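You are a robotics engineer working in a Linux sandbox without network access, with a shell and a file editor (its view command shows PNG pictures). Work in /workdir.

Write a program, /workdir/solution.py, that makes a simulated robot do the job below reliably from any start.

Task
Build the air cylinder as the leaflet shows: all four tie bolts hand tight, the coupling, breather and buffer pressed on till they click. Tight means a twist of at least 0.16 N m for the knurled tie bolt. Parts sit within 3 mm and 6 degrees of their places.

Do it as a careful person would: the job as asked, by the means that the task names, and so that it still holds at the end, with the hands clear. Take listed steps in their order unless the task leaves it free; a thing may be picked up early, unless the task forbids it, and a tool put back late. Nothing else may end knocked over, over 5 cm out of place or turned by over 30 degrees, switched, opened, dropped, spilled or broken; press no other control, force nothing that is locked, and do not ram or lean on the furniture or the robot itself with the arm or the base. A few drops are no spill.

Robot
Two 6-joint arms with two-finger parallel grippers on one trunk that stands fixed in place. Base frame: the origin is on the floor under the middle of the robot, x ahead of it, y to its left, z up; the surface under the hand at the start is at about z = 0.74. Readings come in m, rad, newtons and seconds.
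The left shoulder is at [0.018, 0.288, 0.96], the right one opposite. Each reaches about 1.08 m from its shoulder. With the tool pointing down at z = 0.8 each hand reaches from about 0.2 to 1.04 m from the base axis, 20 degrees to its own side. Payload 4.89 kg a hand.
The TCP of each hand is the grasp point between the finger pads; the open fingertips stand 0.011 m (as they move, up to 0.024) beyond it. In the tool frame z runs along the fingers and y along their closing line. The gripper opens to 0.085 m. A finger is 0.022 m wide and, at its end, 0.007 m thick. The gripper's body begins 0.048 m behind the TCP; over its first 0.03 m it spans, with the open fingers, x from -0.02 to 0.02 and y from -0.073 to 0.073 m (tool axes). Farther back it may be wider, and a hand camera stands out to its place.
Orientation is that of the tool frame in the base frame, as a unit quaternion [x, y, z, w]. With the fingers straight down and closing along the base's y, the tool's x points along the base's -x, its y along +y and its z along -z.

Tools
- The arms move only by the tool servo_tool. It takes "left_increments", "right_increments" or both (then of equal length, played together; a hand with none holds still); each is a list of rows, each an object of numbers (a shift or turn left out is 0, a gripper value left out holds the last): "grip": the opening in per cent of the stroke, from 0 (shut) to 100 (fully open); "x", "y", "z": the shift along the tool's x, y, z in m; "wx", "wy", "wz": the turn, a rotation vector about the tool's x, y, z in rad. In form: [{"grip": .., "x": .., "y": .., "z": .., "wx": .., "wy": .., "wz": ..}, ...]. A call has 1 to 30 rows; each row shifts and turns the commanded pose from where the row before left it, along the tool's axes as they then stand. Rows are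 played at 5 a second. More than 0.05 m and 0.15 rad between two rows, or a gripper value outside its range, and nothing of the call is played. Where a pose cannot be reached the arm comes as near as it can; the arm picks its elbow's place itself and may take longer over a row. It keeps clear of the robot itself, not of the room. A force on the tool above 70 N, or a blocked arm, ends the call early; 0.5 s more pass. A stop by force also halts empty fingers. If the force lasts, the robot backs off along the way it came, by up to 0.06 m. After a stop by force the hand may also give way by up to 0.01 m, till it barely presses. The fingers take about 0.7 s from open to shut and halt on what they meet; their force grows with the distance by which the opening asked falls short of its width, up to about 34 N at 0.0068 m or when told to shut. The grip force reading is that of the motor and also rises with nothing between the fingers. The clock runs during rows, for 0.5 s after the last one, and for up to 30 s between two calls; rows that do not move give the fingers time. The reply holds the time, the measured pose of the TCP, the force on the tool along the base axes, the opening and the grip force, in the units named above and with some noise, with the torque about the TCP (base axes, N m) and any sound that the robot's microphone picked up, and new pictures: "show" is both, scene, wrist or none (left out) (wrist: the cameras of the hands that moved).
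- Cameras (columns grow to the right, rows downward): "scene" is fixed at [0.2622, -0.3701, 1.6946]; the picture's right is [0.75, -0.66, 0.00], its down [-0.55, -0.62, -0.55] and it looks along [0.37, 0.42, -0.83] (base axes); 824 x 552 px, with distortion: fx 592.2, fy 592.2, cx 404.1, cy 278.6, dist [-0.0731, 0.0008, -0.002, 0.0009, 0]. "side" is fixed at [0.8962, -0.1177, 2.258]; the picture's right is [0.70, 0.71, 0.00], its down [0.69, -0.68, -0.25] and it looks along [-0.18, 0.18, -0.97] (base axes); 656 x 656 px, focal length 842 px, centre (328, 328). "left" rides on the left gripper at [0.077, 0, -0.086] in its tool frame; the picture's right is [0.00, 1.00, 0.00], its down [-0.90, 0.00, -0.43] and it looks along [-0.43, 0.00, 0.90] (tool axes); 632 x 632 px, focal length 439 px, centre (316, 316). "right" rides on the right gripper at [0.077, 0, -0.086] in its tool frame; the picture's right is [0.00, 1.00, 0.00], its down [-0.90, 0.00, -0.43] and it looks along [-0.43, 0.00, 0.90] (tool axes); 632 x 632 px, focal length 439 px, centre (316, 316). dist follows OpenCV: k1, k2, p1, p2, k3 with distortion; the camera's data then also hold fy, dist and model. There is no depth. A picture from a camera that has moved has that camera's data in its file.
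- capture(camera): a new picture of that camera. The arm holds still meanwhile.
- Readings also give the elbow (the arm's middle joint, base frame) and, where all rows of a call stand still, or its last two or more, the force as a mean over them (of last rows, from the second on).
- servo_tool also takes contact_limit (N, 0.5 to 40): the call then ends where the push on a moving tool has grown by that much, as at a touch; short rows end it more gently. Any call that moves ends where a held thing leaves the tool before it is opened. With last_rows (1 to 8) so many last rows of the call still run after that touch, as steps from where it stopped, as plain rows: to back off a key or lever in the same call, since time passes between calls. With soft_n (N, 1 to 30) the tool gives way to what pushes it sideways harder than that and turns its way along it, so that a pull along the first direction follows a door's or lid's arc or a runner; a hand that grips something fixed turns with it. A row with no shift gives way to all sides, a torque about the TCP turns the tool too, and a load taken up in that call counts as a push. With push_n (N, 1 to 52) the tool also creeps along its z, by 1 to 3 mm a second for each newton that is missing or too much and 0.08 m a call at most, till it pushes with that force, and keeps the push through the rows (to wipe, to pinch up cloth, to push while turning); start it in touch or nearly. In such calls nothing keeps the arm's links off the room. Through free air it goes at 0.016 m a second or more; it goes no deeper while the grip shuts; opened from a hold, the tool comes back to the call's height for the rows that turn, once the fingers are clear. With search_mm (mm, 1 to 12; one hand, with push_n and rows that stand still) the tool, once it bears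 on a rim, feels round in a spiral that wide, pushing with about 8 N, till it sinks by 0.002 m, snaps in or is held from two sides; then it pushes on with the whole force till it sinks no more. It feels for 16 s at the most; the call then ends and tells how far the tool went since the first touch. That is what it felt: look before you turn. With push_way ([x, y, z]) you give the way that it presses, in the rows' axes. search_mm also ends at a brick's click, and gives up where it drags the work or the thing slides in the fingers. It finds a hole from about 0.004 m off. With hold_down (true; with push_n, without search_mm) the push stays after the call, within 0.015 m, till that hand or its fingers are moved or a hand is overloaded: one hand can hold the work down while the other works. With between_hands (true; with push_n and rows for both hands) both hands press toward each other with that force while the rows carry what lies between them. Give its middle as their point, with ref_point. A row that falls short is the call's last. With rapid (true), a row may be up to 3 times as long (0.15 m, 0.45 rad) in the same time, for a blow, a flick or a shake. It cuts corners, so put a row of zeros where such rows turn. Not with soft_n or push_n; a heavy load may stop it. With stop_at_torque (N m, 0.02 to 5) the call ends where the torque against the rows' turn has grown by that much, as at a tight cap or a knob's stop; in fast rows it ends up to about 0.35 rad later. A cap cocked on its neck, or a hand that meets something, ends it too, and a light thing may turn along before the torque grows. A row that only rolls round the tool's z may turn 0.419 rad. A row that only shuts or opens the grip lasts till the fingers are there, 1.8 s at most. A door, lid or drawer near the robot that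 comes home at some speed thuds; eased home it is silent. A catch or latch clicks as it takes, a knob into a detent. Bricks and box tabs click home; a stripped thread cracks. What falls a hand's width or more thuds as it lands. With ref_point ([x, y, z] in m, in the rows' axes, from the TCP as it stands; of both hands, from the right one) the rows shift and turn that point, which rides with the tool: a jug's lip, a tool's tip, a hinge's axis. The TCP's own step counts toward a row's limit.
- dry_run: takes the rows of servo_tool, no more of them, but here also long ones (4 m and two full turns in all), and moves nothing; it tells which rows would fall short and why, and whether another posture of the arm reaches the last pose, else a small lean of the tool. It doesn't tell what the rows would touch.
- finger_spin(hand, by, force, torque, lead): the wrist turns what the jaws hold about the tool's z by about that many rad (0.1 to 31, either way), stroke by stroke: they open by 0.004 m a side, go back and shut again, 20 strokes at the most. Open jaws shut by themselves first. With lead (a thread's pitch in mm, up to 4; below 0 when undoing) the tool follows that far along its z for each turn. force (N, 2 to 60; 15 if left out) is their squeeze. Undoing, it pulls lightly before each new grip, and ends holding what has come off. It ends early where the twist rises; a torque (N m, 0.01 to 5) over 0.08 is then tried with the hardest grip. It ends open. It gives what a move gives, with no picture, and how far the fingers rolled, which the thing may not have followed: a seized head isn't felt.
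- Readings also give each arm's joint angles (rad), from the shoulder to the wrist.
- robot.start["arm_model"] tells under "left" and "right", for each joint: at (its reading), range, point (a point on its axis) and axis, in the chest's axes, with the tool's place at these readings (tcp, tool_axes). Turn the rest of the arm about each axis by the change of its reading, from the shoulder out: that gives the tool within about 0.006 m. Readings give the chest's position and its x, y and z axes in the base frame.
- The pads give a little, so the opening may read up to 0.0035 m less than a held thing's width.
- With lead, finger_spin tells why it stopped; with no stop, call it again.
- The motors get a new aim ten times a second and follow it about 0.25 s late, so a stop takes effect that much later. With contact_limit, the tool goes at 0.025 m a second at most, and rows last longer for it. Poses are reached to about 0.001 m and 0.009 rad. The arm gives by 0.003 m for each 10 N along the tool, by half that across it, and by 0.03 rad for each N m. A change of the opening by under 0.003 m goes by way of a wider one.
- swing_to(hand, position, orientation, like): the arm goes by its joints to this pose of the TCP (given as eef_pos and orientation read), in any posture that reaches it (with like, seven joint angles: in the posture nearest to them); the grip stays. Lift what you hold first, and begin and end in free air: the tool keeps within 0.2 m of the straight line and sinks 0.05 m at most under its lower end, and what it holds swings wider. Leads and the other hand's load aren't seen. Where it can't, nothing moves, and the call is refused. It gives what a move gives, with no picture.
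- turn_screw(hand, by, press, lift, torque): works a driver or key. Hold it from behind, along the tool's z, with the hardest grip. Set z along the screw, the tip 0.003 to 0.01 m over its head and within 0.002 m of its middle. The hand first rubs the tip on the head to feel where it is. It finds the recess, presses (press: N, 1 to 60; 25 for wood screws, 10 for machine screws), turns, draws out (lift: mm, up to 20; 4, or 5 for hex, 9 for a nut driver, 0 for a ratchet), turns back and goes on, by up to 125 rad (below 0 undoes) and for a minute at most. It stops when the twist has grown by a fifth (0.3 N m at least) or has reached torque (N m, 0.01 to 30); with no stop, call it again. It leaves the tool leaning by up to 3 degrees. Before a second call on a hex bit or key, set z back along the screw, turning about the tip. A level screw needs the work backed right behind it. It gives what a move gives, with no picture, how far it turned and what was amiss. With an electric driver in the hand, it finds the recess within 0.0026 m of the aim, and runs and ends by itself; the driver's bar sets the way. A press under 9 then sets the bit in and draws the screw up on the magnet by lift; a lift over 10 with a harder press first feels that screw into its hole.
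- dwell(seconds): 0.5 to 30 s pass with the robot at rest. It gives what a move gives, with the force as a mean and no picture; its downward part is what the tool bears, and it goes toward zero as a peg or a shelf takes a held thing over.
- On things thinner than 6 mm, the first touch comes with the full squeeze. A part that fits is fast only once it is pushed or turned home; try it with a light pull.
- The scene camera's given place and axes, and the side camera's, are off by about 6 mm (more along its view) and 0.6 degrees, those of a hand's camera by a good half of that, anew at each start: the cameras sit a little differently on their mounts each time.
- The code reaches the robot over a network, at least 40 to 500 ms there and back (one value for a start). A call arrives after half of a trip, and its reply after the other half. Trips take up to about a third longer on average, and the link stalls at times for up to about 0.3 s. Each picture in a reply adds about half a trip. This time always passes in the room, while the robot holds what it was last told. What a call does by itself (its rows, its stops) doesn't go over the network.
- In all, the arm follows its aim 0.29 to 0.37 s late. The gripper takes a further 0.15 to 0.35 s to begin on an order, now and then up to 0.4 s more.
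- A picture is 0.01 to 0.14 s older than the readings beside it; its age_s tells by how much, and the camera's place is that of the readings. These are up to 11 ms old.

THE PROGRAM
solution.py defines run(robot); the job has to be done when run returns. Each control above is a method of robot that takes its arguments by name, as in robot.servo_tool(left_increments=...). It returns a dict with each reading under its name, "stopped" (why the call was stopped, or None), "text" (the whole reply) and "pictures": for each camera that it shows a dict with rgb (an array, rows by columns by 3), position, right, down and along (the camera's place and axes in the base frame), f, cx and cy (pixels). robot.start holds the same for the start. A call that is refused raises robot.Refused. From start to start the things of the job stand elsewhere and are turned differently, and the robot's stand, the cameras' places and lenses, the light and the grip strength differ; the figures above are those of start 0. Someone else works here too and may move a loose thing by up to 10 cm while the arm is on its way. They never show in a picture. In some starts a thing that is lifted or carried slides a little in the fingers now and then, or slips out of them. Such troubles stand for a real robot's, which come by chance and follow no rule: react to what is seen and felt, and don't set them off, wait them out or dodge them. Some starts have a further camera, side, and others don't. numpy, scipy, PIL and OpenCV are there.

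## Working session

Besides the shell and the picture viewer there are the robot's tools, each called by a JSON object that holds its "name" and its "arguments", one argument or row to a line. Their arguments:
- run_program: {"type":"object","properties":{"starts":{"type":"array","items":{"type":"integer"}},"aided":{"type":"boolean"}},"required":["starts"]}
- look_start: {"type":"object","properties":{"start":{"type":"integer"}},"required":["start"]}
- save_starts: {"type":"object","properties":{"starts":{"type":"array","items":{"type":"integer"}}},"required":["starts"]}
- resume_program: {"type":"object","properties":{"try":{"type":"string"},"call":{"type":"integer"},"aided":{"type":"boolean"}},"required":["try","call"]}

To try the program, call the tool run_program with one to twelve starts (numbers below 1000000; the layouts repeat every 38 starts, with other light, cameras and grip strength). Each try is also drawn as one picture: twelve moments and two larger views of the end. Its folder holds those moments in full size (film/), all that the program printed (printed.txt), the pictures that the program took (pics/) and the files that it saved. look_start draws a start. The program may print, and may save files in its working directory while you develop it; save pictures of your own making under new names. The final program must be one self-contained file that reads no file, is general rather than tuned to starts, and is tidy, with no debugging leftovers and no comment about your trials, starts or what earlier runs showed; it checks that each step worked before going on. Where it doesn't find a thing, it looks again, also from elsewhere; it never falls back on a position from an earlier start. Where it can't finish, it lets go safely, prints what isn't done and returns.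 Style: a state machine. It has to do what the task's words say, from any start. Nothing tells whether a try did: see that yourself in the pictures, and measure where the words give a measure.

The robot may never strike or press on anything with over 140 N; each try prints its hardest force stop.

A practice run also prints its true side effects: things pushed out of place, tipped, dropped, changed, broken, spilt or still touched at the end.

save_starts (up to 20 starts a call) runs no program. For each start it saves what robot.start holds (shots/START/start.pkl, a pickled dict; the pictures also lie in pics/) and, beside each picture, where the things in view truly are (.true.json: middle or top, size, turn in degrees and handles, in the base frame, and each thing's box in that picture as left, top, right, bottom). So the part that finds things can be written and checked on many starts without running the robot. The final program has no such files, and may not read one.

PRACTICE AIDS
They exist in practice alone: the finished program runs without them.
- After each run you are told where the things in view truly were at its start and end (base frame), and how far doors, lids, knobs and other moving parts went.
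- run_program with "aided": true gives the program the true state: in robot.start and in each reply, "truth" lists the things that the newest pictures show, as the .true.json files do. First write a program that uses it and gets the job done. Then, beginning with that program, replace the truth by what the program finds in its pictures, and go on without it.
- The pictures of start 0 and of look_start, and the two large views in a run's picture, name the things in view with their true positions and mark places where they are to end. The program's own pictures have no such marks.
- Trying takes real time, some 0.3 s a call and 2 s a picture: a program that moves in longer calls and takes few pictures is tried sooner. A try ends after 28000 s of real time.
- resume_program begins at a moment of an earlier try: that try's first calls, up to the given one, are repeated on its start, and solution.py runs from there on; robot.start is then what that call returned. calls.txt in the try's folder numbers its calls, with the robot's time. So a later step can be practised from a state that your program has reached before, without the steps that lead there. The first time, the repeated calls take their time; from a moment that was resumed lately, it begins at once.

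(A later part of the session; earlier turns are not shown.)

```bash
cd /workdir; cat src/c_vision.py
```

```text
# ---------------------------------------------------------------- seeing

FAINTNESS = {'spring': 1.5, 'piston': 1.2}      # evens out the scores of things with weak outlines


def camera_frame(picture):
    axes = Rotation.from_matrix(np.array([picture['right'], picture['down'], picture['along']]).T)
    return frame(1000 * np.array(picture['position']), axes.as_matrix())


def balanced(rgb):
    """The picture divided by the colour and the smooth shading of the table top in it."""
    image = cv2.GaussianBlur(rgb.astype(np.float32), (0, 0), 0.6) + 1
    small = cv2.resize(image, (79, 79), interpolation=cv2.INTER_AREA)
    light = small.mean(axis=2)
    bright = light > 0.68 * np.percentile(light[:60], 95)
    tint = small / light[..., None]
    white = np.median(tint[bright], axis=0)
    table = (bright & (np.abs(tint - white).max(axis=2) < 0.06)).astype(np.float32) + 1e-3
    for _ in range(3):
        shading = cv2.GaussianBlur(light * table, (0, 0), 9) / cv2.GaussianBlur(table, (0, 0), 9)
        shading = np.maximum(shading, 0.75 * np.median(light[bright]))
        table = np.where(light > 0.95 * shading, table, np.float32(1e-3))
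    return image / (cv2.resize(shading, image.shape[1::-1])[..., None] * white)


def likeness(colours, paint):
    """How well each colour of an image fits a paint, from 0 to 1."""
    hue, saturation, value = np.moveaxis(cv2.cvtColor(colours, cv2.COLOR_RGB2HSV), 2, 0)
    hues, saturations, values = PAINTS[paint]
    misses = ((np.abs(wrap(hue - sum(hues) / 2)) - (hues[1] - hues[0]) / 2) / 5,
              np.maximum(saturations[0] - saturation, saturation - saturations[1]) / 0.07,
              np.maximum(values[0] - value, value - values[1]) / 0.06)
    return np.exp(-sum(np.maximum(miss, 0) ** 2 for miss in misses))


@dataclass
class Edges:
    """Points of a thing's outline, each with the edges that the picture has across it."""

    points: np.ndarray
    pixels: np.ndarray
    normals: np.ndarray
    pulls: np.ndarray       # pixels along the normal for each mm that the point moves
    weights: np.ndarray
    offsets: np.ndarray     # pixels along the normal to each edge
    strengths: np.ndarray

    @staticmethod
    def join(parts):
        return Edges(*map(np.concatenate, zip(*(vars(part).values() for part in parts))))

    def closeness(self, shifts, tolerance):
        return self.strengths / (1 + ((self.offsets - shifts[..., None]) / np.float32(tolerance)) ** 2) ** 2

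    def matches(self, shifts, tolerance):
        """For each shifted point, the offset of its best edge and how good that is."""
        closeness = self.closeness(shifts, tolerance)
        return self.offsets[np.arange(len(closeness)), closeness.argmax(axis=1)], closeness.max(axis=1) * self.weights


class View:
    """A picture of a hand's camera, with the hands as they stood."""

    def __init__(self, picture, arm, arms):
        self.arm = arm
        self.tool = frame(arm.frame[:3, 3], (camera_frame(picture) @ inv(arm.nominal_mount))[:3, :3])
        self.focal, self.centre = picture['f'], np.array([picture['cx'], picture['cy']]) - 0.5
        self.image = balanced(picture['rgb'])
        self.size = np.array(self.image.shape[1::-1])
        self.hands = [hand_thing(each.frame, each.gap) for each in arms]

    @property
    def frame(self):
        return self.tool @ self.arm.mount

    def project(self, points):
        local = apply(inv(self.frame), points)
        return self.focal * local[..., :2] / np.maximum(local[..., 2:], 1) + self.centre

    def inside(self, pixels, margin=4):
        return ((pixels > margin) & (pixels < self.size - 1 - margin)).all(axis=-1)

    def scale(self, point):
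        """Pixels per mm at a point."""
        return self.focal / max(apply(inv(self.frame), point)[2], 50)

    def cast(self, pixels, things, above=-np.inf):
        """For each pixel the number of the solid seen there above a height, counting through things and hands; else -1."""
        camera = self.frame
        rays = np.column_stack([(pixels - self.centre) / self.focal, np.ones(len(pixels))]) @ camera[:3, :3].T
        rays /= norm(rays, axis=1, keepdims=True)
        distances = [(camera[2, 3] - above) / np.maximum(-rays[:, 2], 1e-3)]
        for thing in (*things, *self.hands):
            origin, local = apply(inv(thing.frame), camera[:3, 3]), rays @ thing.frame[:3, :3]
            distances += [solid.hit(origin, local) for solid in thing.solids]
        return np.argmin(distances, axis=0) - 1

    def uncovered(self, things, height):
        """A mask of the pixels where neither the hands nor these things hide a level plane."""
        grid = np.moveaxis(np.mgrid[1.5:self.size[1]:4, 1.5:self.size[0]:4][::-1], 0, 2)
        free = (self.cast(grid.reshape(-1, 2), things, height) < 0).reshape(grid.shape[:2]).astype(np.float32)
        return cv2.resize(cv2.erode(free, np.ones((3, 3))), tuple(self.size))

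    def layer(self, thing):
        """The image in which a thing stands out: for the spring, fine stripes are filled in with red."""
        if thing.solids[0].paint != 'coil':
            return self.image
        width = 2 * int(np.clip(2.2 * self.scale(thing.middle), 2, 9)) + 1
        disc, grey = cv2.getStructuringElement(cv2.MORPH_ELLIPSE, (width, width)), self.image[..., 1].copy()
        light, dark = (cv2.morphologyEx(grey, way, disc) for way in (cv2.MORPH_CLOSE, cv2.MORPH_OPEN))
        return cv2.GaussianBlur(cv2.merge([light, dark, dark]), (0, 0), width / 8)

    def outline(self, thing):
        """Points round each solid as seen from here, their outward normals, and the solids' numbers."""
        points, normals, owners = [], [], []
        for number, solid in enumerate(thing.solids):
            corners = apply(thing.frame, solid.corners)
            flat = self.project(corners)
            first = cv2.convexHull(flat.astype(np.float32), returnPoints=False)[:, 0]
            second = np.roll(first, -1)
            sides = flat[second] - flat[first]
            lengths = norm(sides, axis=1) + 1e-9
            ends = np.cumsum(lengths)
            along = np.arange(0, ends[-1], max(2.5, ends[-1] / 90))
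            side = np.searchsorted(ends, along)
            share = ((ends[side] - along) / lengths[side])[:, None]
            points.append(share * corners[first[side]] + (1 - share) * corners[second[side]])
            normals.append(sides[side, ::-1] * (1, -1) / lengths[side, None])
            owners.append(np.full(len(side), number))
        return map(np.concatenate, (points, normals, owners))

    def trace(self, thing, others, reach):
        """The visible outline of a thing with the edges within some pixels of it, or None."""
        points, normals, owners = self.outline(thing)
        pixels = self.project(points)
        if not self.inside(pixels).any():
            return None
        paints = np.array([s.paint for each in (thing, *others, *self.hands) for s in each.solids] + ['none'])
        inner, outer = np.split(self.cast(np.vstack([pixels - 0.8 * normals, pixels + 2 * normals]), [thing, *others]), 2)
        seen = self.inside(pixels) & (inner == owners) & (outer != owners)
        if seen.sum() < 6:
            return None
        points, pixels, normals = points[seen], pixels[seen], normals[seen]
        inner, outer = paints[inner[seen]], paints[outer[seen]]
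        offsets, strengths = find_edges(self.layer(thing), pixels, normals, inner, inner != outer, reach)
        local = apply(inv(self.frame), points)
        pulls = np.column_stack([normals * self.focal, -(normals * (pixels - self.centre)).sum(axis=1)]) / local[:, 2:]
        weights = np.where((inner == outer) | (inner == 'any'), 0.5, 1.0)
        return Edges(points, pixels, normals, pulls @ self.frame[:3, :3].T, weights, offsets, strengths)

    def filling(self, thing, others):
        """How well the pixels that should show a thing have its colours."""
        flat = self.project(thing.corners)
        lines = np.linspace(np.clip(flat.min(axis=0), 0, self.size - 1), np.clip(flat.max(axis=0), 0, self.size - 1), 22)
        pixels = np.dstack(np.meshgrid(*lines.T)).reshape(-1, 2).round().astype(int)
        shown = self.cast(pixels, [thing, *others])
        colours = self.layer(thing)[pixels[:, 1], pixels[:, 0]][None]
        return np.concatenate([likeness(colours, solid.paint)[0, shown == number]
                               for number, solid in enumerate(thing.solids) if solid.paint != 'any'])


def find_edges(image, pixels, normals, paints, bordered, reach):
    """The four best edges along each normal. An edge is good if it is sharp and a paint ends at it."""
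    steps = np.arange(-np.ceil(reach) - 2, np.ceil(reach) + 2.1, 0.5)
    lines = pixels[:, None] + steps[:, None] * normals[:, None]
    beside = (normals[:, ::-1] * (1, -1))[:, None]
    colours = sum(cv2.remap(image, (lines + k * beside).astype(np.float32), None, cv2.INTER_CUBIC,
                            borderMode=cv2.BORDER_REPLICATE) for k in (-1, 0, 1)).clip(0) / 3
    tones = np.sqrt(colours + 0.3)
    slope = norm(tones[:, 2:] - tones[:, :-2], axis=2)
    before, here, after = slope[:, 2:-4], slope[:, 3:-3], slope[:, 4:-2]
    like = np.ones(colours.shape[:2], np.float32)
    for paint in set(paints) - {'any'}:
        like[paints == paint] = likeness(colours[paints == paint], paint)
    ending = 1 - 0.55 * like[:, 8:] * (bordered & (paints != 'any'))[:, None]
    strength = ((here >= before) & (here > after)) * here ** 2 / (here ** 2 + 0.025 ** 2)
    strength = strength * (0.25 + 0.75 * like[:, :-8]) * ending
    offset = steps[4:-4] + (0.25 * (before - after) / np.minimum(before - 2 * here + after, -1e-6)).clip(-1, 1)
    best = np.argsort(-strength, axis=1)[:, :4]
    return (np.take_along_axis(values, best, axis=1).astype(np.float32) for values in (offset, strength))


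def trace_all(thing, views, others, reach_mm):
    traces = [view.trace(thing, others, min(3 + reach_mm * view.scale(thing.middle), 45)) for view in views]
    traces = [trace for trace in traces if trace]
    return Edges.join(traces) if traces else None


def best_step(edges, effect, taken, widths):
    """The step that puts an outline on its edges: a narrowing random search, then least squares.

    Steps count in standard deviations; effect holds the pixels that each one moves each point.
    """
    random = np.random.default_rng(0)
    trials = np.zeros((1, effect.shape[1]))
    typical = np.sqrt((effect ** 2).sum(axis=1).mean())
    for width in widths:
        scatter = width * random.normal(size=(400, effect.shape[1]))
        trials = np.vstack([trials, trials[random.integers(len(trials), size=400)] + scatter])
        closeness = edges.closeness((trials @ effect.T).astype(np.float32), max(1.5, 0.5 * width * typical))
        merit = closeness.max(axis=2) @ edges.weights - 0.5 * ((trials + taken) ** 2).sum(axis=1)
        trials = trials[np.argsort(-merit)[:12]]
    step = trials[0]
    for _ in range(6):
        offsets, weights = edges.matches(effect @ step, 1.5)
        step = np.linalg.solve(effect.T * weights @ effect + np.eye(len(step)), effect.T @ (weights * offsets) - taken)
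    return step


def fit(thing, views, others, spread, axes=None):
    """Moves a thing to where the views show it and tells how well they do, from 0 to 1.

    The spread is the doubt about its shift along and its turn about the axes of a frame.
    """
    spread = np.array(spread, float)
    axes = frame(thing.foot) if axes is None else axes
    others = [other for other in others if other is not thing]
    taken = np.zeros(6)
    corners = apply(inv(axes), thing.corners)
    doubt = np.hypot(spread[:3].max(), norm(np.cross(np.radians(spread[3:]), corners), axis=1).max())
    for reach, widths in ((2.2 * doubt, (1, 0.45, 0.2, 0.08)), (0.3 * doubt, (0.1,)), (0, ())):
        edges = trace_all(thing, views, others, reach)
        if edges is None:
            return 0.0
        pulls = edges.pulls @ axes[:3, :3]
        effect = np.hstack([pulls, np.radians(np.cross(apply(inv(axes), edges.points), pulls))]) * spread
        step = best_step(edges, effect, taken, widths)
        taken += step
        moved = axes @ frame(*np.split(step * spread, 2))
        thing.frame = moved @ inv(axes) @ thing.frame
        axes = frame(moved[:3, 3], axes[:3, :3])
    support = edges.matches(effect @ step, 2.0)[1].sum() / (edges.weights.sum() + 4)
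    filling = np.concatenate([view.filling(thing, others) for view in views])
    return float(FAINTNESS.get(thing.kind, 1) * support * np.sqrt(filling.sum() / (len(filling) + 1)))


class TopView:
    """The bench from above, as a grid that the views are drawn onto."""

    ORIGIN, CELL, CELLS = np.array([500.0, -900.0]), 2.0, (420, 900)

    @classmethod
    def average(cls, views, images, masks, height):
        """The mean of the images on a level plane, and how many of them show each cell."""
        plane = np.array([[cls.CELL, 0, cls.ORIGIN[0]], [0, cls.CELL, cls.ORIGIN[1]], [0, 0, height], [0, 0, 1]])
        total = np.zeros((*cls.CELLS[::-1], 2), np.float32)
        rows, columns = np.ogrid[:cls.CELLS[1], :cls.CELLS[0]]
        for view, image, mask in zip(views, images, masks):
            lens = np.array([[view.focal, 0, view.centre[0]], [0, view.focal, view.centre[1]], [0, 0, 1]])
            warp = lens @ (inv(view.frame) @ plane)[:3]
            depth = warp[2, 0] * columns + warp[2, 1] * rows + warp[2, 2]
            drawn = cv2.warpPerspective(np.dstack([image * mask, mask]), warp, cls.CELLS,
                                        flags=cv2.INTER_LINEAR | cv2.WARP_INVERSE_MAP)
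            total += drawn * ((depth > 40) & (depth < 650))[..., None]
        return total[..., 0] / (total[..., 1] + 0.3), total[..., 1]

    @classmethod
    def footprint(cls, solid, place):
        """A filter that answers to a patch of a solid's shape with nothing like it beyond its shadow."""
        flat = ((solid.corners - solid.middle) @ place[:3, :3].T)[:, :2] / cls.CELL
        half = int(np.abs(flat).max()) + 14
        beside = np.ones((2 * half + 1, 2 * half + 1), np.uint8)
        cv2.fillConvexPoly(beside, cv2.convexHull((flat + half).round().astype(np.int32)), 0)
        away = cls.CELL * cv2.distanceTransform(beside, cv2.DIST_L2, 5)
        shadow = 13 if solid.paint == 'steel' else 0
        patch, border = away == 0, (away > shadow) & (away <= shadow + 10)
        return patch / patch.sum() - 0.7 * border / border.sum()


def guesses(kind, rests, views, others, area, count):
    """The spots at which a thing's main colour shows in its shape, each as a few frames out of the rests."""
    solid = SHAPES[kind][0]
    height = apply(rests[0], solid.middle)[2]
    maps = [likeness(view.layer(Thing(kind, frame(apply(view.frame, (0, 0, view.frame[2, 3] - height))))), solid.paint)
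            for view in views]
    top = TopView.average(views, maps, [view.uncovered(others, height) for view in views], height)[0]
    low, high = (np.clip((corner - TopView.ORIGIN) / TopView.CELL, 0, TopView.CELLS).astype(int) for corner in area)
    answers = np.array([cv2.filter2D(top, -1, TopView.footprint(solid, rest))[low[1]:high[1], low[0]:high[0]]
                        for rest in rests])
    best = answers.max(axis=0)
    found, least = [], max(0.06, 0.35 * best.max())
    for _ in range(count):
        _, value, _, cell = cv2.minMaxLoc(best)
        if value < least:
            break
        cv2.circle(best, cell, int(solid.radius / TopView.CELL), 0, -1)
        spot = TopView.ORIGIN + TopView.CELL * (low + cell)
        found.append([frame((*spot - apply(rests[index], solid.middle)[:2], 0)) @ rests[index]
                      for index in np.argsort(-answers[:, cell[1], cell[0]])[:4]])
    return found


def calibrate(base, views, others):
    """Finds how the hand cameras sit on their mounts, together with the base's place, from views of it."""
    arms = list(dict.fromkeys(view.arm for view in views))
    start = base.frame

    def sightings(view, thing):
        edges = view.trace(thing, others, 3)
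        if edges is None:
            return []
        offsets, weights = edges.matches(np.zeros(len(edges.points)), 2.0)
        targets = edges.pixels + edges.normals * offsets[:, None]
        return [(view, apply(inv(thing.frame), edges.points), targets, edges.normals * np.sqrt(weights)[:, None])]

    def misses(values):
        base.frame = start @ frame((*values[:2], 0), (0, 0, values[2]))
        for arm, error in zip(arms, values[3:].reshape(-1, 2, 3)):
            arm.mount = arm.nominal_mount @ frame(*error)
        return np.concatenate([((view.project(apply(base.frame, points)) - targets) * normals).sum(axis=1)
                               for view, points, targets, normals in seen] + [0.1 * values[3:]])

    seen = []
    for view in views:
        single = Thing('base', start)
        if fit(single, [view], others, (5, 5, 5, 0.4, 0.4, 1.5)) > 0.3:
            seen += sightings(view, single)
    values = np.zeros(3 + 6 * len(arms))
    for _ in range(3):
        values = least_squares(misses, values, loss='soft_l1', f_scale=0.3).x
        misses(values)
        seen = [sighting for view in views for sighting in sightings(view, base)]
    return min(fit(base, [view for view in views if view.arm is arm], others, np.zeros(6)) for arm in arms)
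```

```bash
cd /workdir; cat src/d_arm.py src/e_bench.py
```

```text
# ---------------------------------------------------------------- arms

class Arm:
    """One arm: its readings, its commanded pose and its moves."""

    UPPER, FORE, SIDESTEP, WRIST, HAND = 425.0, 392.0, 134.0, 100.0, 242.0
    MM_PER_DEGREE = 5.3
    EASING = (10, 4, 2, 1, 1, 0.5, 0.5)

    def __init__(self, robot, side):
        self.robot, self.side = robot, side
        self.sign = 1 if side == 'left' else -1
        start = robot.start
        joint = np.array(start['arm_model'][side]['point'][0]) @ np.array(start['chest axes'])
        self.shoulder = 1000 * (joint + start['chest position'])
        self.side_room = abs(self.shoulder[1]) + 50
        self.aim = np.zeros(6)
        self.clicked = False
        self.read(start)
        self.aim = self.pose.copy()
        self.nominal_mount = inv(self.frame) @ camera_frame(start['pictures'][side])
        self.mount = self.nominal_mount.copy()
        self.held = None
        self.in_hand = np.eye(4)

    def read(self, reply):
        turn = Rotation.from_quat(reply[f'{self.side}_orientation']).as_matrix()
        self.frame = frame(1000 * np.array(reply[f'{self.side}_eef_pos']), turn)
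        self.pose = tool_pose(self.frame, self.aim[3])
        self.gap = 1000 * reply[f'{self.side}_finger_gap']
        self.force = np.array(reply.get(f'{self.side}_mean force', reply[f'{self.side}_wrist_force']))
        self.twist = -reply[f'{self.side}_wrist_torque'][2]
        self.clicked |= any(sound in str(reply.get('heard')) for sound in ('snap', 'click'))

    def reaches(self, poses, spare=3.0):
        """Tells for each pose whether the arm gets there, with its wrist in range and not far off the table's side."""
        poses = np.asarray(poses, float)
        frames = tool_frame(poses)
        along = frames[..., :3, 2]
        wrist = poses[..., :3] - self.HAND * along - self.shoulder
        radius = np.maximum(norm(wrist[..., :2], axis=-1), self.SIDESTEP)
        pan = np.radians(bearing(wrist)) + self.sign * np.arcsin(self.SIDESTEP / radius)
        across = np.stack([-np.sin(pan), np.cos(pan), 0 * pan], axis=-1)
        link = np.cross(along, across)
        link /= norm(link, axis=-1, keepdims=True)
        forearm_end = wrist - self.WRIST * link + self.sign * self.SIDESTEP * across
        ahead = -frames[..., :3, 0]
        roll = np.degrees(np.arctan2((np.cross(ahead, link) * along).sum(axis=-1), (ahead * link).sum(axis=-1)))
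        return ((norm(forearm_end, axis=-1) < self.UPPER + self.FORE - 2 - spare) & (radius > 330)
                & (np.abs(roll) < 170 - spare) & (np.abs(poses[..., 3] - np.degrees(pan) - roll) < 90)
                & (self.sign * (forearm_end + self.shoulder)[..., 1] < self.side_room - spare))

    def servo(self, rows, **options):
        reply = self.robot.servo_tool(**{f'{self.side}_increments': rows}, **options)
        self.read(reply)
        return reply

    @classmethod
    def between(cls, waypoints, step, ease=False):
        """Poses along a path, about a step apart and closer together at the end if eased."""
        poses = [waypoints[0]]
        turns = [pose for pose, after in zip(waypoints[1:-1], waypoints[2:])
                 if min(norm(pose - waypoints[0]), norm(after - pose)) > 0.01]
        waypoints = [waypoints[0], *turns, waypoints[-1]]
        for index, (start, end) in enumerate(zip(waypoints, waypoints[1:]), 2):
            length = max(norm((end - start)[:3]), cls.MM_PER_DEGREE * norm((end - start)[3:]), 1e-6)
            tail = [s for s in cls.EASING if s < step] if ease and index == len(waypoints) else []
            while sum(tail) >= length:
                tail.pop(0)
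            count = int(np.ceil((length - sum(tail)) / step))
            steps = [(length - sum(tail)) / count] * count + tail
            poses += [start + (end - start) * done / length for done in np.cumsum(steps)]
        return np.array(poses)

    def play(self, poses, **options):
        """Goes through poses that begin with the commanded one. False if the move ended early."""
        frames = tool_frame(poses)
        moves = inv(frames[:-1]) @ frames[1:]
        values = np.hstack([moves[:, :3, 3] / 1000, Rotation.from_matrix(moves[:, :3, :3]).as_rotvec()])
        rows = [dict(zip(('x', 'y', 'z', 'wx', 'wy', 'wz'), row)) for row in values.round(7).tolist()]
        for chunk in np.array_split(np.arange(len(rows)), -(-len(rows) // 30)):
            reply = self.servo([rows[i] for i in chunk], **options)
            self.aim = poses[chunk[-1] + 1].copy()
            if reply['stopped'] or 'out of reach' in reply['text'] or norm((self.pose - self.aim)[:3]) > 15:
                passed = np.arange(chunk[0], chunk[-1] + 2)
                miss = norm((frames[passed] - self.frame) * (100, 100, 100, 1), axis=(1, 2))
                self.pose = tool_pose(self.frame, poses[passed[miss.argmin()], 3])
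                self.aim = self.pose.copy()
                return False
            self.pose = tool_pose(self.frame, self.aim[3])
        return True

    def move(self, *waypoints, step=40.0, ease=True, **options):
        """Goes along straight lines. The commanded pose is kept in step with the measured one."""
        poses = self.between([self.aim, *map(np.array, waypoints)], step, ease)
        arrived = self.play(poses, **options)
        if ease and len(poses) > 10 and norm(self.force) < 3.5:
            self.aim += 0.5 * (self.pose - self.aim)
        return arrived

    def settle(self, pose):
        """Goes to a nearby pose and trims what error is left."""
        self.move(pose, step=10)
        for _ in range(3):
            if norm((self.pose - pose)[:2]) < 0.35:
                break
            self.aim += 0.7 * (self.pose - self.aim)
            self.move(pose, step=1, ease=False)

    def grip(self, gap):
        self.servo([{'grip': float(np.clip(100 * gap / STROKE, 0, 100))}, {}, {}])

    def check_hold(self):
        """Keeps a held thing's place up to date, and raises if it is no longer between the fingers."""
        if self.held:
            self.held.frame = self.frame @ self.in_hand
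            if self.gap < 3:
                raise Trouble(f'the {self.held.kind} slipped out of the fingers')

    def push(self, force, rows=8, **options):
        """Presses straight down with a force."""
        self.servo([{}] * rows, push_n=force, push_way=(-self.frame[2, :3]).tolist(), **options)
        self.aim = self.pose.copy()


# ---------------------------------------------------------------- the bench

SEEN = 0.25         # the least score of a fit that counts as seeing a thing
HEADINGS = {'base': range(0, 360, 10), 'head': range(0, 360, 10), 'leaflet': range(-45, 46, 5),
            'board': range(-90, 90, 4), 'stand': range(-90, 90, 4)}
PERCHES = {'ring': 24, 'bolt': 6}       # heights at which the board and the stand hold their parts


def resting(kind, pitch=0.0, heading=0.0, height=0.0):
    """The frame of a thing that rests at the origin, pitched over by an angle."""
    turn = frame(turn=(0, 0, heading)) @ frame(turn=(0, pitch, 0))
    lowest = Thing(kind, turn).corners[:, 2].min() if pitch else 0
    return frame((0, 0, TABLE + height - lowest)) @ turn


def box_distance(points, boxes):
    near = ((points > boxes.min(axis=(0, 1)) - 40) & (points < boxes.max(axis=(0, 1)) + 40)).all(axis=1)
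    points = points[near, None]
    return np.maximum(boxes[:, 0] - points, points - boxes[:, 1]).max(axis=2).min(initial=40)


class Bench:
    """What is known to stand on the table, and looking and moving among it."""

    def __init__(self, robot):
        self.arms = Arm(robot, 'left'), Arm(robot, 'right')
        self.things = []
        self.area = np.array([[540.0, -500.0], [1250.0, 500.0]])

    def partner(self, arm):
        return self.arms[arm is self.arms[0]]

    def look(self, arm):
        reply = arm.servo([{}], show='wrist')
        return View(reply['pictures'][arm.side], arm, self.arms)

    def measure_table(self, views):
        """Finds how far the table top is seen to reach to the front and to the sides."""
        maps = [likeness(view.image, 'table') for view in views]
        top, count = TopView.average(views, maps, [view.uncovered([], TABLE) for view in views], TABLE)
        table = (top > 0.5) & (count > 0.5)
        column, row = ((np.array([850, 0]) - TopView.ORIGIN) / TopView.CELL).astype(int)
        rows = table[:, column - 110:column + 110].mean(axis=1) > 0.15
        columns = table[row - 180:row + 180].mean(axis=0) > 0.15
        rows[[0, -1]] = columns[0] = False
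        self.area[:, 1] = TopView.CELL * np.array([-rows[row::-1].argmin(), rows[row:].argmin()])
        self.area[0, 0] = 850 - TopView.CELL * columns[column::-1].argmin()
        for arm, edge in zip(self.arms, self.area[::-1, 1]):
            arm.side_room = max(arm.side_room, abs(edge) + 35)

    def search(self, kind, views, pitch=0.0, height=0.0, area=None, count=5):
        """Things of a kind that the views show apart from the known ones, as (score, thing), best first."""
        headings = HEADINGS.get(kind, range(0, 360, 15) if pitch % 180 else [0])
        rests = [resting(kind, pitch, heading, height) for heading in headings]
        area = self.area if area is None else area.clip(*self.area)
        doubt = 3 + 0.12 * np.ptp(SHAPES[kind][0].corners[:, 2])
        spread = (doubt, doubt, 0, 0, 0, 4 * (len(rests) > 1))
        found = []
        for frames in guesses(kind, rests, views, self.things, area, count):
            things = [Thing(kind, place) for place in frames]
            spot = things[0].middle
            near = [view for view in views if view.inside(view.project(spot), -30)]
            near = sorted(near, key=lambda view: norm(view.frame[:3, 3] - spot))[:6]
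            scores = [fit(thing, near, self.things, spread, frame(spot)) for thing in things]
            found.append((max(scores), things[np.argmax(scores)]))
        found.sort(key=lambda entry: -entry[0])
        return [(score, thing) for index, (score, thing) in enumerate(found)
                if score > SEEN and all(norm(thing.middle - other.middle) > 15 for _, other in found[:index])]

    def obstacles(self, arm, ignored=(), with_partner=True):
        """Points on everything that an arm has to keep clear of."""
        things = [thing for thing in self.things if thing is not arm.held and thing not in ignored]
        if with_partner:
            things.append(hand_thing(self.partner(arm).frame, self.partner(arm).gap))
        return np.vstack([thing.skin for thing in things])

    @staticmethod
    def clearance(pose, gap, obstacles, carrier=None):
        """The distance of a hand, and of what a carrier holds, from the obstacles and the table."""
        tool = tool_frame(pose)
        bodies = [(tool, hand_boxes(gap))]
        if carrier and carrier.held:
            corners = Thing(carrier.held.kind, np.eye(4)).corners
            bodies.append((tool @ carrier.in_hand, np.array([[corners.min(axis=0), corners.max(axis=0)]])))
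        return min(min(box_distance(apply(inv(place), obstacles), boxes),
                       (boxes * place[2, :3]).min(axis=1).sum(axis=1).min() + place[2, 3] - TABLE)
                   for place, boxes in bodies)

    def route(self, arm, goal):
        """Waypoints up, across and down to a pose, as low as is clear."""
        obstacles = self.obstacles(arm)
        for level in np.arange(min(arm.aim[2], goal[2]), 1130, 15):
            ends = [raised(pose, max(0, level - pose[2])) for pose in (arm.aim, goal)]
            across = arm.between(ends, 75)
            for _ in range(40):
                beyond = ~arm.reaches(across, spare=1)
                inward = (400, arm.sign * 300) - across[beyond, :2]
                across[beyond, :2] += 5 * inward / norm(inward, axis=1, keepdims=True)
            if arm.reaches(across, spare=0).all() and all(
                    self.clearance(pose, arm.gap, obstacles, arm) > 16 for pose in arm.between(across, 20)):
                return [*across, goal]
        raise Trouble(f'the {arm.side} arm has no clear way')

    def travel(self, arm, goal, ease=True):
        arrived = arm.move(*self.route(arm, np.array(goal, float)), step=26 if arm.held else 40, ease=ease)
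        arm.check_hold()
        if not arrived:
            raise Trouble(f'the {arm.side} arm was stopped on its way')

    def park(self, arm):
        rest = np.array([500, arm.sign * 330, 1020, 0, 0, 0])
        if norm(arm.aim - rest) > 20:
            self.travel(arm, rest, ease=False)

    def view_poses(self, arm, target, azimuth, elevation, distance):
        """Clear poses from which an arm's camera sees a point, the nearest to the wish first."""
        changes = np.array(list(itertools.product(range(-70, 71, 10), range(-30, 31, 6), (-30, 0, 30, 70, 120, 200))))
        changes = changes[np.argsort(norm(changes / (14, 8, 45), axis=1), kind='stable')]
        azimuths, elevations, distances = (changes + (azimuth, elevation, distance)).T
        sight = np.degrees(np.arccos(arm.mount[2, 2]))
        poses = np.zeros((len(changes), 6))
        poses[:, 3], poses[:, 4] = azimuths, 90 - sight - elevations
        cameras = tool_frame(poses) @ arm.mount
        eyes = target - cameras[:, :3, 2] * distances[:, None]
        poses[:, :3] = eyes - cameras[:, :3, 3]
        usable = arm.reaches(poses, spare=6) & (elevations > 14) & (elevations < 95)
        obstacles = self.obstacles(arm)
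        afar = obstacles[norm((obstacles - target)[:, :2], axis=1) > 70] - target
        for pose, eye in zip(poses[usable], eyes[usable]):
            line = eye - target
            nearest = np.outer((afar @ line / (line @ line)).clip(0, 1), line)
            if norm(afar - nearest, axis=1).min() > 14 and self.clearance(pose, arm.gap, obstacles) > 25:
                yield pose

    def look_at(self, arm, target, azimuth=None, elevation=60, distance=240):
        """Takes a picture of a point; the azimuth is that of the line of sight, from the shoulder if none is given."""
        azimuth = bearing(target - arm.shoulder) if azimuth is None else azimuth
        if arm.gap < STROKE - 5:
            arm.grip(STROKE)
        pose = next(self.view_poses(arm, target, azimuth, elevation, distance), None)
        if pose is None:
            raise Trouble(f'the {arm.side} camera has no view')
        self.travel(arm, pose)
        return self.look(arm)


# ---------------------------------------------------------------- planning a grip

@dataclass
class Grip:
    """A way to hold a part: the hand's tilt from the part's axis, and where that axis crosses the fingertips."""

    step: Step
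    tilt: float
    crossing: float
    height: float

    @staticmethod
    def from_above(step, tilt):
        crossing = np.clip(0.35 * tilt, -6, 6)
        return Grip(step, tilt, crossing, step.hold + (11 - abs(crossing)) * np.sin(np.radians(abs(tilt))))

    def poses(self, place, azimuths):
        """The hand's poses for the part at a place."""
        azimuths = np.asarray(azimuths, float)
        axis = place[:3, 2]
        ahead = axis[0] * np.cos(np.radians(azimuths)) + axis[1] * np.sin(np.radians(azimuths))
        poses = np.zeros((*azimuths.shape, 6))
        poses[..., 3], poses[..., 4] = azimuths, wrap(self.tilt - np.degrees(np.arctan2(ahead, axis[2])))
        tips = tool_frame(poses)[..., :3, :3] @ (self.crossing, 0, fingertip(self.step.width))
        poses[..., :3] = apply(place, (0, 0, self.height)) - tips
        return poses


@dataclass
class Transfer:
    """A plan for taking a part to a place."""

    arm: Arm
    grip: Grip
    pick_azimuth: float
    place_azimuth: float
    goal: np.ndarray


AZIMUTHS = np.arange(-210.0, 211.0, 10.0)
OPENING, RELEASE = 16.0, 4.0    # how much wider than a part the fingers open to take it and to let it go


def grip_costs(arm, grip, place, azimuths, rise, extra, obstacles):
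    """How awkward it is to come down on a part at each azimuth; infinite where the hand can't."""
    poses = grip.poses(place, azimuths)
    costs = np.full(len(poses), np.inf)
    for index in np.flatnonzero(arm.reaches(poses) & arm.reaches(raised(poses, rise))):
        room = min(box_distance(apply(inv(tool_frame(raised(poses[index], height))), obstacles),
                                hand_boxes(grip.step.width + extra)) for height in (0, 25, 55))
        if room > 0.8 and Bench.clearance(poses[index], grip.step.width, obstacles) > 0.4:
            costs[index] = 60 / min(room, 15)
    return costs


def plan_fitting(bench, step, part, seat):
    """Chooses the arm, the tilt and the azimuths for taking an upright part to its seat; None if there are none."""
    goal = frame((0, 0, max(0, step.floor - step.hold - step.seat))) @ seat
    obstacles = bench.obstacles(bench.arms[0], [part], with_partner=False)
    around = [obstacles[(obstacles[:, 2] > place[2, 3] + step.hold) & (norm(obstacles - place[:3, 3], axis=1) < 350)]
              for place in (part.frame, goal)]
    best, least = None, np.inf
    for tilt, arm in itertools.product(range(0, 56, 5), bench.arms):
        if tilt > least:
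            break
        grip = Grip.from_above(step, tilt)
        turn = wrap(bearing(goal[:3, 0]) - bearing(part.frame[:3, 0])) if step.kind == 'head' else 0
        starts = AZIMUTHS - turn % 10
        placing = grip_costs(arm, grip, goal, AZIMUTHS, TABLE + step.gates[0][0] + 22 - goal[2, 3], RELEASE, around[1])
        if np.isinf(placing).all():
            continue
        picking = grip_costs(arm, grip, part.frame, starts, 65, OPENING, around[0])
        picking += 0.03 * np.abs(starts - bearing(part.foot - arm.shoulder)) + 0.01 * norm(part.foot - arm.shoulder)
        placing += 0.06 * np.abs(AZIMUTHS + arm.sign * 20)
        costs = tilt + picking[:, None] + placing
        if step.kind == 'head':
            costs[np.abs(wrap(AZIMUTHS - starts[:, None] - turn)) > 1] = np.inf
        if costs.min() < least:
            pick, place = np.unravel_index(costs.argmin(), costs.shape)
            best, least = Transfer(arm, grip, starts[pick], AZIMUTHS[place], goal), costs.min()
    return best


def plan_turning(bench, step, place):
    """The arm, the grip and the range of azimuths for turning a bolt in long strokes."""
    for tilt in range(0, 41, 4):
        grip = Grip.from_above(step, tilt)
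        arm = min(bench.arms, key=lambda each: norm(place[:3, 3] - each.shoulder))
        azimuths = AZIMUTHS + round(bearing(place[:3, 3] - arm.shoulder))
        fine = np.r_[False, arm.reaches(raised(grip.poses(place, azimuths), 25)), False]
        middle = len(fine) // 2
        last, first = middle + fine[middle:].argmin() - 2, middle - fine[middle::-1].argmin()
        if last - first >= 11:
            return arm, grip, azimuths[last], azimuths[first]
    raise Trouble('a tie bolt is out of reach')
```

```bash
cd /workdir; cat src/f_job.py; cat dev/ed.py
```

```text
# ---------------------------------------------------------------- the job

TIGHT = 0.22        # N m to which the tie bolts are turned
FREE_TURNS = 3.4    # turns that a tie bolt runs down before its collar nears the head


class Job:
    """The state machine. Each state is a method that returns the next state."""

    def __init__(self, robot):
        self.robot = robot
        self.bench = Bench(robot)
        self.views = []
        self.base = None
        self.built = {}
        self.tight = False
        self.step = self.part = self.plan = None
        self.setbacks = 0

    def run(self):
        state = self.survey
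        while state:
            try:
                state = state()
            except (Trouble, self.robot.Refused) as trouble:
                print(f'Setback: {trouble}')
                state = self.stop

    # ---- helpers

    @property
    def arm(self):
        return self.plan.arm

    def host(self, kind):
        return next(thing for thing in (self.base, *self.built.values()) if thing.kind == kind)

    def seat(self, step):
        return self.base.frame @ frame((*step.at, step.seat))

    def refit_base(self, views):
        """Follows the base, with all that is built on it, to where the views show it."""
        before = self.base.frame
        if fit(self.base, views, self.bench.things, (2, 2, 0, 0, 0, 1)) < SEEN:
            self.base.frame = before
            raise Trouble('the base is not where it was')
        for thing in self.built.values():
            thing.frame = self.base.frame @ inv(before) @ thing.frame

    def refit_part(self, view, doubt):
        """Follows the loose part to where a view shows it. False if it is not there."""
        before = self.part.frame
        sway = 0.7 * (self.step.kind == 'bolt')
        spread = (doubt, doubt, 0, sway, sway, doubt * (self.step.kind == 'head'))
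        seen = fit(self.part, [view], self.bench.things, spread, frame(self.part.middle)) > SEEN
        if not seen:
            self.part.frame = before
        return seen

    def refit_held(self, views):
        """Measures how the part sits in the fingers, allowing for a slide."""
        arm, part = self.arm, self.part
        arm.check_hold()
        pads = arm.frame @ frame((0, 0, fingertip(arm.gap) - 6))
        spin = 1.0 * (part.kind == 'head')
        slid = Thing(part.kind, part.frame)
        others = [thing for thing in self.bench.things if thing is not part]
        score = fit(part, views, others, (0.5, 0.3, 0.5, 0.5, 1, spin), pads)
        slid_score = fit(slid, views, others, (3, 0.3, 4, 0.5, 6, 3 * spin), pads)
        if slid_score > 1.15 * score:
            part.frame, score = slid.frame, slid_score
        arm.in_hand = inv(arm.frame) @ part.frame
        return score

    def pose_for(self, host, height, like):
        """The pose, like a given one, that holds the part upright over its place on a host."""
        turn = (tool_frame(like) @ self.arm.in_hand)[:3, :3]
        turn = Rotation.align_vectors([UP], [turn[:, 2]])[0].as_matrix() @ turn
        if self.step.kind == 'head':
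            turn = self.base.frame[:3, :3]
        spot = apply(host.frame, (*self.step.at, 0))[:2]
        return tool_pose(frame((*spot, TABLE + height), turn) @ inv(self.arm.in_hand), like[3])

    def lower(self, pose, force=5):
        """Goes down to a pose until something resists. Tells by how much the hand stayed above it."""
        self.arm.move(pose, step=3.5, ease=False, contact_limit=force)
        self.arm.check_hold()
        return self.arm.pose[2] - pose[2]

    # ---- states: finding things

    def survey(self):
        """Looks the table over from both hands, going no farther out than the table is seen to reach."""
        bench = self.bench
        self.views = []

        def visit(arm, stations):
            for x, y in stations:
                bench.travel(arm, (x, arm.sign * y, 1040, 0, (x - 790) / 13, 0))
                self.views.append(bench.look(arm))

        for arm in bench.arms:
            bench.park(bench.partner(arm))
            visit(arm, ((660, 300), (660, 100), (850, 100), (850, 300)))
        for arm, edge in zip(bench.arms[::-1], bench.area):
            out = 300
            bench.measure_table(self.views)
            while abs(edge[1]) - out > 250 and out < 600:
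                out = min(abs(edge[1]) - 120, out + 220)
                visit(arm, ((850, out), (660, out)))
                bench.measure_table(self.views)
            bench.park(arm)
        return self.calibrate

    def calibrate(self):
        """Finds the base and uses it to measure how the cameras sit on the hands."""
        bench = self.bench
        bench.things = []
        found = bench.search('base', self.views, count=3)
        if not found:
            raise Trouble('the base is not in sight')
        self.base = found[0][1]
        bench.things = [self.base]
        target = apply(self.base.frame, (0, 0, 20))
        views = [view for view in self.views if view.inside(view.project(target), 60)]
        for arm in bench.arms:
            for turn, elevation in ((-80, 58), (0, 45), (0, 88), (80, 58)):
                poses = bench.view_poses(arm, target, bearing(target - arm.shoulder) + turn, elevation, 260)
                for pose in itertools.islice((pose for pose in poses if pose[2] > TABLE + 170), 1):
                    bench.travel(arm, pose)
                    views.append(bench.look(arm))
            bench.park(arm)
        if calibrate(self.base, views, []) < SEEN:
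            raise Trouble('the views of the base do not agree')
        return self.take_stock

    def take_stock(self):
        """Finds the holders and the parts in the survey's pictures."""
        bench = self.bench
        bench.things = [self.base]
        for kind in ('leaflet', 'stand', 'board', 'bolt', 'ring', 'head', 'barrel', 'tube', 'buffer', 'coupling',
                     'bush', 'breather', 'piston', 'spring'):
            found = bench.search(kind, self.views, height=PERCHES.get(kind, 0), count=2 if kind in HEADINGS else 6)
            bench.things += [thing for _, thing in found[:len(BOLT_HOLES) if kind == 'bolt' else 1]]
        return self.choose

    def choose(self):
        """Takes up the leaflet's next step."""
        self.step = next((step for step in STEPS if step not in self.built), None)
        if self.step is None:
            return self.stop
        if self.step.kind == 'breather' and not self.tight:
            return self.run_down
        loose = [thing for thing in self.bench.things if thing.kind == self.step.kind and thing not in self.built.values()]
        if not loose:
            return self.find
        self.part = min(loose, key=lambda thing: norm(thing.foot - self.base.foot))
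        return self.approach

    def find(self):
        raise Trouble(f'the {self.step.kind} is not in sight')

    # ---- states: fitting a part

    def approach(self):
        """Brings the open hand over the part and checks that the part is still there."""
        self.plan = plan_fitting(self.bench, self.step, self.part, self.seat(self.step))
        if self.plan is None:
            raise Trouble(f'the {self.step.kind} is out of reach')
        self.bench.park(self.bench.partner(self.arm))
        self.arm.grip(self.step.width + OPENING)
        self.bench.travel(self.arm, raised(self.plan.grip.poses(self.part.frame, self.plan.pick_azimuth), 50))
        return self.grasp if self.refit_part(self.bench.look(self.arm), 2.5) else self.find

    def grasp(self):
        arm, part, plan = self.arm, self.part, self.plan
        pose = plan.grip.poses(part.frame, plan.pick_azimuth)
        arm.move(raised(pose, 35), step=10)
        if self.lower(pose) > 2 or not self.refit_part(self.bench.look(arm), 1):
            arm.move(raised(pose, 50), step=10)
            return self.find
        arm.settle(plan.grip.poses(part.frame, plan.pick_azimuth))
        arm.grip(self.step.width + 4)
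        arm.grip(0)
        if abs(arm.gap - self.step.width + 1) > 3:
            raise Trouble(f'the fingers did not close on the {part.kind}')
        arm.held, arm.in_hand = part, inv(arm.frame) @ part.frame
        arm.in_hand[1, 3] -= apply(arm.in_hand, (0, 0, plan.grip.height))[1]
        arm.clicked = False
        arm.move(raised(arm.aim, 50 if part.kind == 'bolt' else 12), step=4, ease=False)
        arm.check_hold()
        return self.carry

    def carry(self):
        height, host = self.step.gates[0]
        like = self.plan.grip.poses(self.plan.goal, self.plan.place_azimuth)
        self.bench.travel(self.arm, self.pose_for(self.host(host), height + 18, like))
        return self.insert

    def insert(self):
        """Lines the part up under both cameras and lowers it through each of its gates."""
        bench, arm, step = self.bench, self.arm, self.step
        watcher = bench.partner(arm)
        target = apply(self.base.frame, (*step.at, 0.6 * step.gates[0][0] + 25))
        sides = arm.aim[3] + np.array([-120, -60, 60, 120])
        azimuth = wrap(sides[np.abs(wrap(sides + watcher.sign * 45)).argmin()])
        side_view = bench.look_at(watcher, target, azimuth, 24, 250)
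        depths = [height + 5 for height, _ in step.gates[1:]] + [self.plan.goal[2, 3] - TABLE]
        for (height, kind), depth in zip(step.gates, depths):
            host = self.host(kind)
            for attempt in range(4):
                views, side_view = [side_view or bench.look(watcher), bench.look(arm)], None
                self.refit_base(views)
                if host is not self.base:
                    fit(host, views, bench.things, (0.4, 0.4, 0, 0, 0, kind == 'head'))
                self.refit_held(views)
                over = self.pose_for(host, height + 2, arm.aim)
                arm.settle(over)
                short = self.lower(raised(over, depth - height - 2))
                if short < (7.5 if step.clicks and not step.floor else 1.5):
                    break
                arm.move(raised(over, 3), step=4)
            else:
                raise Trouble(f'the {step.kind} does not go in')
        return self.push_home if step.clicks and not step.floor else self.release

    def push_home(self):
        for force in (8, 13, 18, 24):
            if self.arm.clicked:
                break
            self.arm.push(force)
        return self.release

    def release(self):
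        arm = self.arm
        arm.grip(self.step.width + RELEASE)
        arm.held = None
        self.part.frame = self.seat(self.step)
        top = max(thing.corners[:, 2].max() for thing in (self.part, *self.built.values()))
        arm.move(raised(arm.aim, top + 35 - arm.aim[2]), step=8, ease=False)
        return self.press if self.step.clicks and not arm.clicked else self.verify

    def press(self):
        """Presses on the part's top with the shut fingertips till it clicks."""
        arm = self.arm
        arm.grip(0)
        self.lower(raised(arm.aim, self.part.corners[:, 2].max() + fingertip(0) - arm.aim[2]), 3)
        for force in (8, 13, 18, 24):
            if arm.clicked:
                break
            arm.push(force)
        arm.move(raised(arm.aim, 25), step=8, ease=False)
        return self.verify

    def verify(self):
        """Checks under both cameras that the part sits in its place."""
        self.arm.grip(STROKE)
        views = [self.bench.look(arm) for arm in self.bench.arms]
        self.built[self.step] = self.part
        self.refit_base(views)
        fit(self.part, views, self.bench.things, (0.7, 0.7, 1.5, 0.5, 0.5, 2 * (self.step.kind == 'head')))
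        return self.choose

    # ---- states: the tie bolts

    def turn_bolt(self, step, angle, torque, firmly):
        """Turns a bolt in by an angle, stroke by stroke. Tells how far it went before the torque was reached."""
        bolt = self.built[step]
        place = frame((*bolt.middle[:2], TABLE + step.seat))
        arm, grip, start, end = plan_turning(self.bench, step, place)
        self.bench.park(self.bench.partner(arm))
        arm.grip(step.width + 9)
        if firmly:
            start = min(start, (start + end) / 2 + 90)
        self.bench.travel(arm, raised(grip.poses(place, start), 25))
        fit(bolt, [self.bench.look(arm)], self.bench.things, (2, 2, 0, 0, 0, 0))
        place = frame((*bolt.middle[:2], TABLE + step.seat))
        if not arm.move(grip.poses(place, start), step=5, contact_limit=6):
            raise Trouble('the fingers do not get round a tie bolt')

        def sweep(to, stride, **options):
            azimuths = np.linspace(arm.aim[3], to, int(abs(to - arm.aim[3]) / stride) + 2)
            return arm.play(np.vstack([arm.aim, grip.poses(place, azimuths)]), **options)

        fast = 8 if grip.tilt else 23
        turned, free = 0.0, True
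        while free and turned < angle - 5:
            if turned:
                sweep(start, fast)
            arm.settle(grip.poses(place, start))
            arm.grip(0 if firmly else step.width - 3)
            free = sweep(max(end, start - angle + turned), 3 if firmly else fast, stop_at_torque=torque)
            turned += start - arm.pose[3]
            arm.grip(step.width + 9)
        bolt.frame = frame((0, 0, -turned / 360)) @ bolt.frame
        arm.move(raised(arm.aim, 25), step=10, ease=False)
        return np.inf if free else turned

    def run_down(self):
        """Runs all four bolts most of the way down, so that the head is not pulled askew."""
        for step in STEPS:
            if step.kind == 'bolt':
                self.turn_bolt(step, 360 * FREE_TURNS, 0.12, firmly=False)
        return self.tighten

    def tighten(self):
        """Tightens the bolts crosswise, round after round, till none of them gives any more."""
        for _ in range(6):
            turned = [self.turn_bolt(step, 250, TIGHT, firmly=True) for step in STEPS if step.kind == 'bolt']
            if max(turned) < 20:
                self.tight = True
                return self.choose
        raise Trouble('the tie bolts do not get tight')

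    # ---- states: ending

    def stop(self):
        for arm in self.bench.arms:
            if not arm.held:
                self.bench.park(arm)
        missing = [step.kind for step in STEPS if step not in self.built]
        print('Not done: ' + ', '.join(missing) if missing else 'The air cylinder is built.')


def run(robot):
    Job(robot).run()
def ed(f,*pairs):
    f='/workdir/src/'+[x for x in __import__('os').listdir('/workdir/src') if x.startswith(f+'_')][0]; s=open(f).read()
    for a,b in zip(pairs[::2],pairs[1::2]):
        if isinstance(a,tuple):
            i=s.index(a[0]); j=s.index(a[1],i+1) if a[1] else len(s); s=s[:i]+b+s[j:]
        else:
            assert s.count(a)==1,(s.count(a),a); s=s.replace(a,b)
    open(f,'w').write(s)
```

```bash
cd /workdir; grep -n "RUN_DOWN" runs/016_start3/log.txt; ./lg 016_start3 | awk '/RUN_DOWN/{f=1} f{print; n++} n>60{exit}'; tail -5 runs/016_start3/log.txt | cut -c1-250
```

```text
STOP bolt #293 t=638
!! TROUBLE Trouble('the left arm has no clear way')
STOP bolt #293 t=638
!! TROUBLE Trouble('the left arm has no clear way')
STOP bolt #293 t=638
```

```bash
cd /workdir; head -c 200000 runs/016_start3/log.txt | awk '/^STOP/{n++} n>2{exit} {print}' > tmp/l3.txt; cp tmp/l3.txt runs/016_start3/log.txt; head -c 2000 runs/016_start3/printed.txt > tmp/p; cp tmp/p runs/016_start3/printed.txt; ./lg 016_start3 | tail -42; ls runs/016_start3/pics | tail -4
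```

```text
 fit59 head 0.70 at [854.8 99.7 845 ] d [-0.2 0.2 -0 ] lean 0.4 ERR [-0.1 -0.2 -0 ] tilt 0 yaw 0.2
APPROACH bush #239 t=524
 fit60 bush 0.72 at [908 -36.5 740 ] d [0.2 0.1 0 ] lean 0.0 ERR [-0 -0.5 0.5] tilt 0
 plan left 15 -30.0 -20.0
GRASP bush #243 t=536
 #245 l cl5 [907 -35.3 775.4 -30.2 15.1 0.3] F [-0.1 0.6 -0.3] T-0.00 gap 41.0
 fit61 bush 0.64 at [907.6 -36.5 740 ] d [-0.4 -0 0 ] lean 0.0 ERR [-0.4 -0.5 0.5] tilt 0
 #250 l {} [906.7 -35.8 776.4 -29.7 15.1 -0.2] F [-0.1 0.1 0.2] T0.01 gap 24.7
CARRY bush #251 t=549
INSERT bush #252 t=554
 fit63 piston 0.32 at [855.7 98.9 775.8] d [0.3 -0.1 0 ] lean 0.3 ERR [-0.2 -0.1 -1.2] tilt 0
 fit64 bush 0.59 at [855 99.1 911.2] d [0.1 -0.2 -0.3] lean 0.8 ERR [0.2 0 -0.3] tilt 0
 fit65 bush 0.58 at [855 99.1 911.2] d [0.1 -0.3 -0.3] lean 1.2 ERR [0.3 -0 -0.3] tilt 0
 #257 l cl5 [853.7 98.9 901.7 -19.9 15.5 -0.1] F [0.7 0.2 0.1] T-0.01 gap 24.7
RELEASE bush #257 t=566
VERIFY bush #259 t=569
 fit67 bush 0.40 at [855.2 99.6 862.8] d [0.3 0.2 -0.2] lean 0.3 ERR [0.2 0.6 -0.7] tilt 0
APPROACH bolt #262 t=574
 fit68 bolt 0.61 at [895.5 -122.7 746 ] d [2 0.2 0 ] lean 0.9 ERR [-0.4 0.4 0.1] tilt 1
 plan right 30 60.0 20.0
GRASP bolt #266 t=584
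 #268 r cl5 [891.6 -129.8 886.1 60.2 30.4 0 ] F [0.4 -0.6 0 ] T0.01 gap 37.8
 fit69 bolt 0.74 at [893.6 -126.4 746.1] d [-1.9 -3.7 0.1] lean 2.2 ERR [-0.1 1.3 0.2] tilt 1
 #273 r {} [891 -127.3 887.8 60.1 27.9 0.1] F [0.2 0.1 -0 ] T0.02 gap 22.1
CARRY bolt #274 t=600
INSERT bolt #275 t=606
 fit71 head 0.77 at [854.9 99.4 845 ] d [-0.1 -0.4 0 ] lean 0.4 ERR [-0 -0.6 -0 ] tilt 0 yaw 0.0
 fit72 bolt 0.66 at [885.5 130.9 880 ] d [1.4 0.6 -0.6] lean 0.7 ERR [-0.8 -0.8 0 ] tilt 1
 fit73 bolt 0.66 at [885.4 130.9 879.9] d [1.4 0.6 -0.6] lean 0.6 ERR [-0.7 -0.7 -0 ] tilt 1
 #281 r cl5 [878.8 125.8 914.2 19.6 29.2 1.1] F [1.5 0.3 -0.6] T-0.01 gap 22.1
 fit75 bolt 0.55 at [884.6 129.4 772 ] d [-0.8 1.1 0.2] lean 0.8 ERR [0.4 -0 0.1] tilt 0
 fit76 bolt 0.55 at [884.9 129.1 772.1] d [-0.5 0.8 0.2] lean 0.6 ERR [0.3 -0 0.1] tilt 0
 #288 r cl5 [879.3 127.2 906.7 20 29.2 0.3] F [1.2 0.6 -1.5] T-0.02 gap 22.1 r1 CONTACT
RELEASE bolt #288 t=631
VERIFY bolt #290 t=634
 fit78 bolt 0.54 at [885.4 129.4 764.5] d [0.1 -0 -0.5] lean 0.0 ERR [0.3 -0.6 -0.5] tilt 0
APPROACH bolt #293 t=638
!! TROUBLE Trouble('the left arm has no clear way')
STOP bolt #293 t=638
!! TROUBLE Trouble('the left arm has no clear way')
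STOP bolt #293 t=638
!! TROUBLE Trouble('the left arm has no clear way')
335_left.json
335_left.png
336_right.json
336_right.png
```

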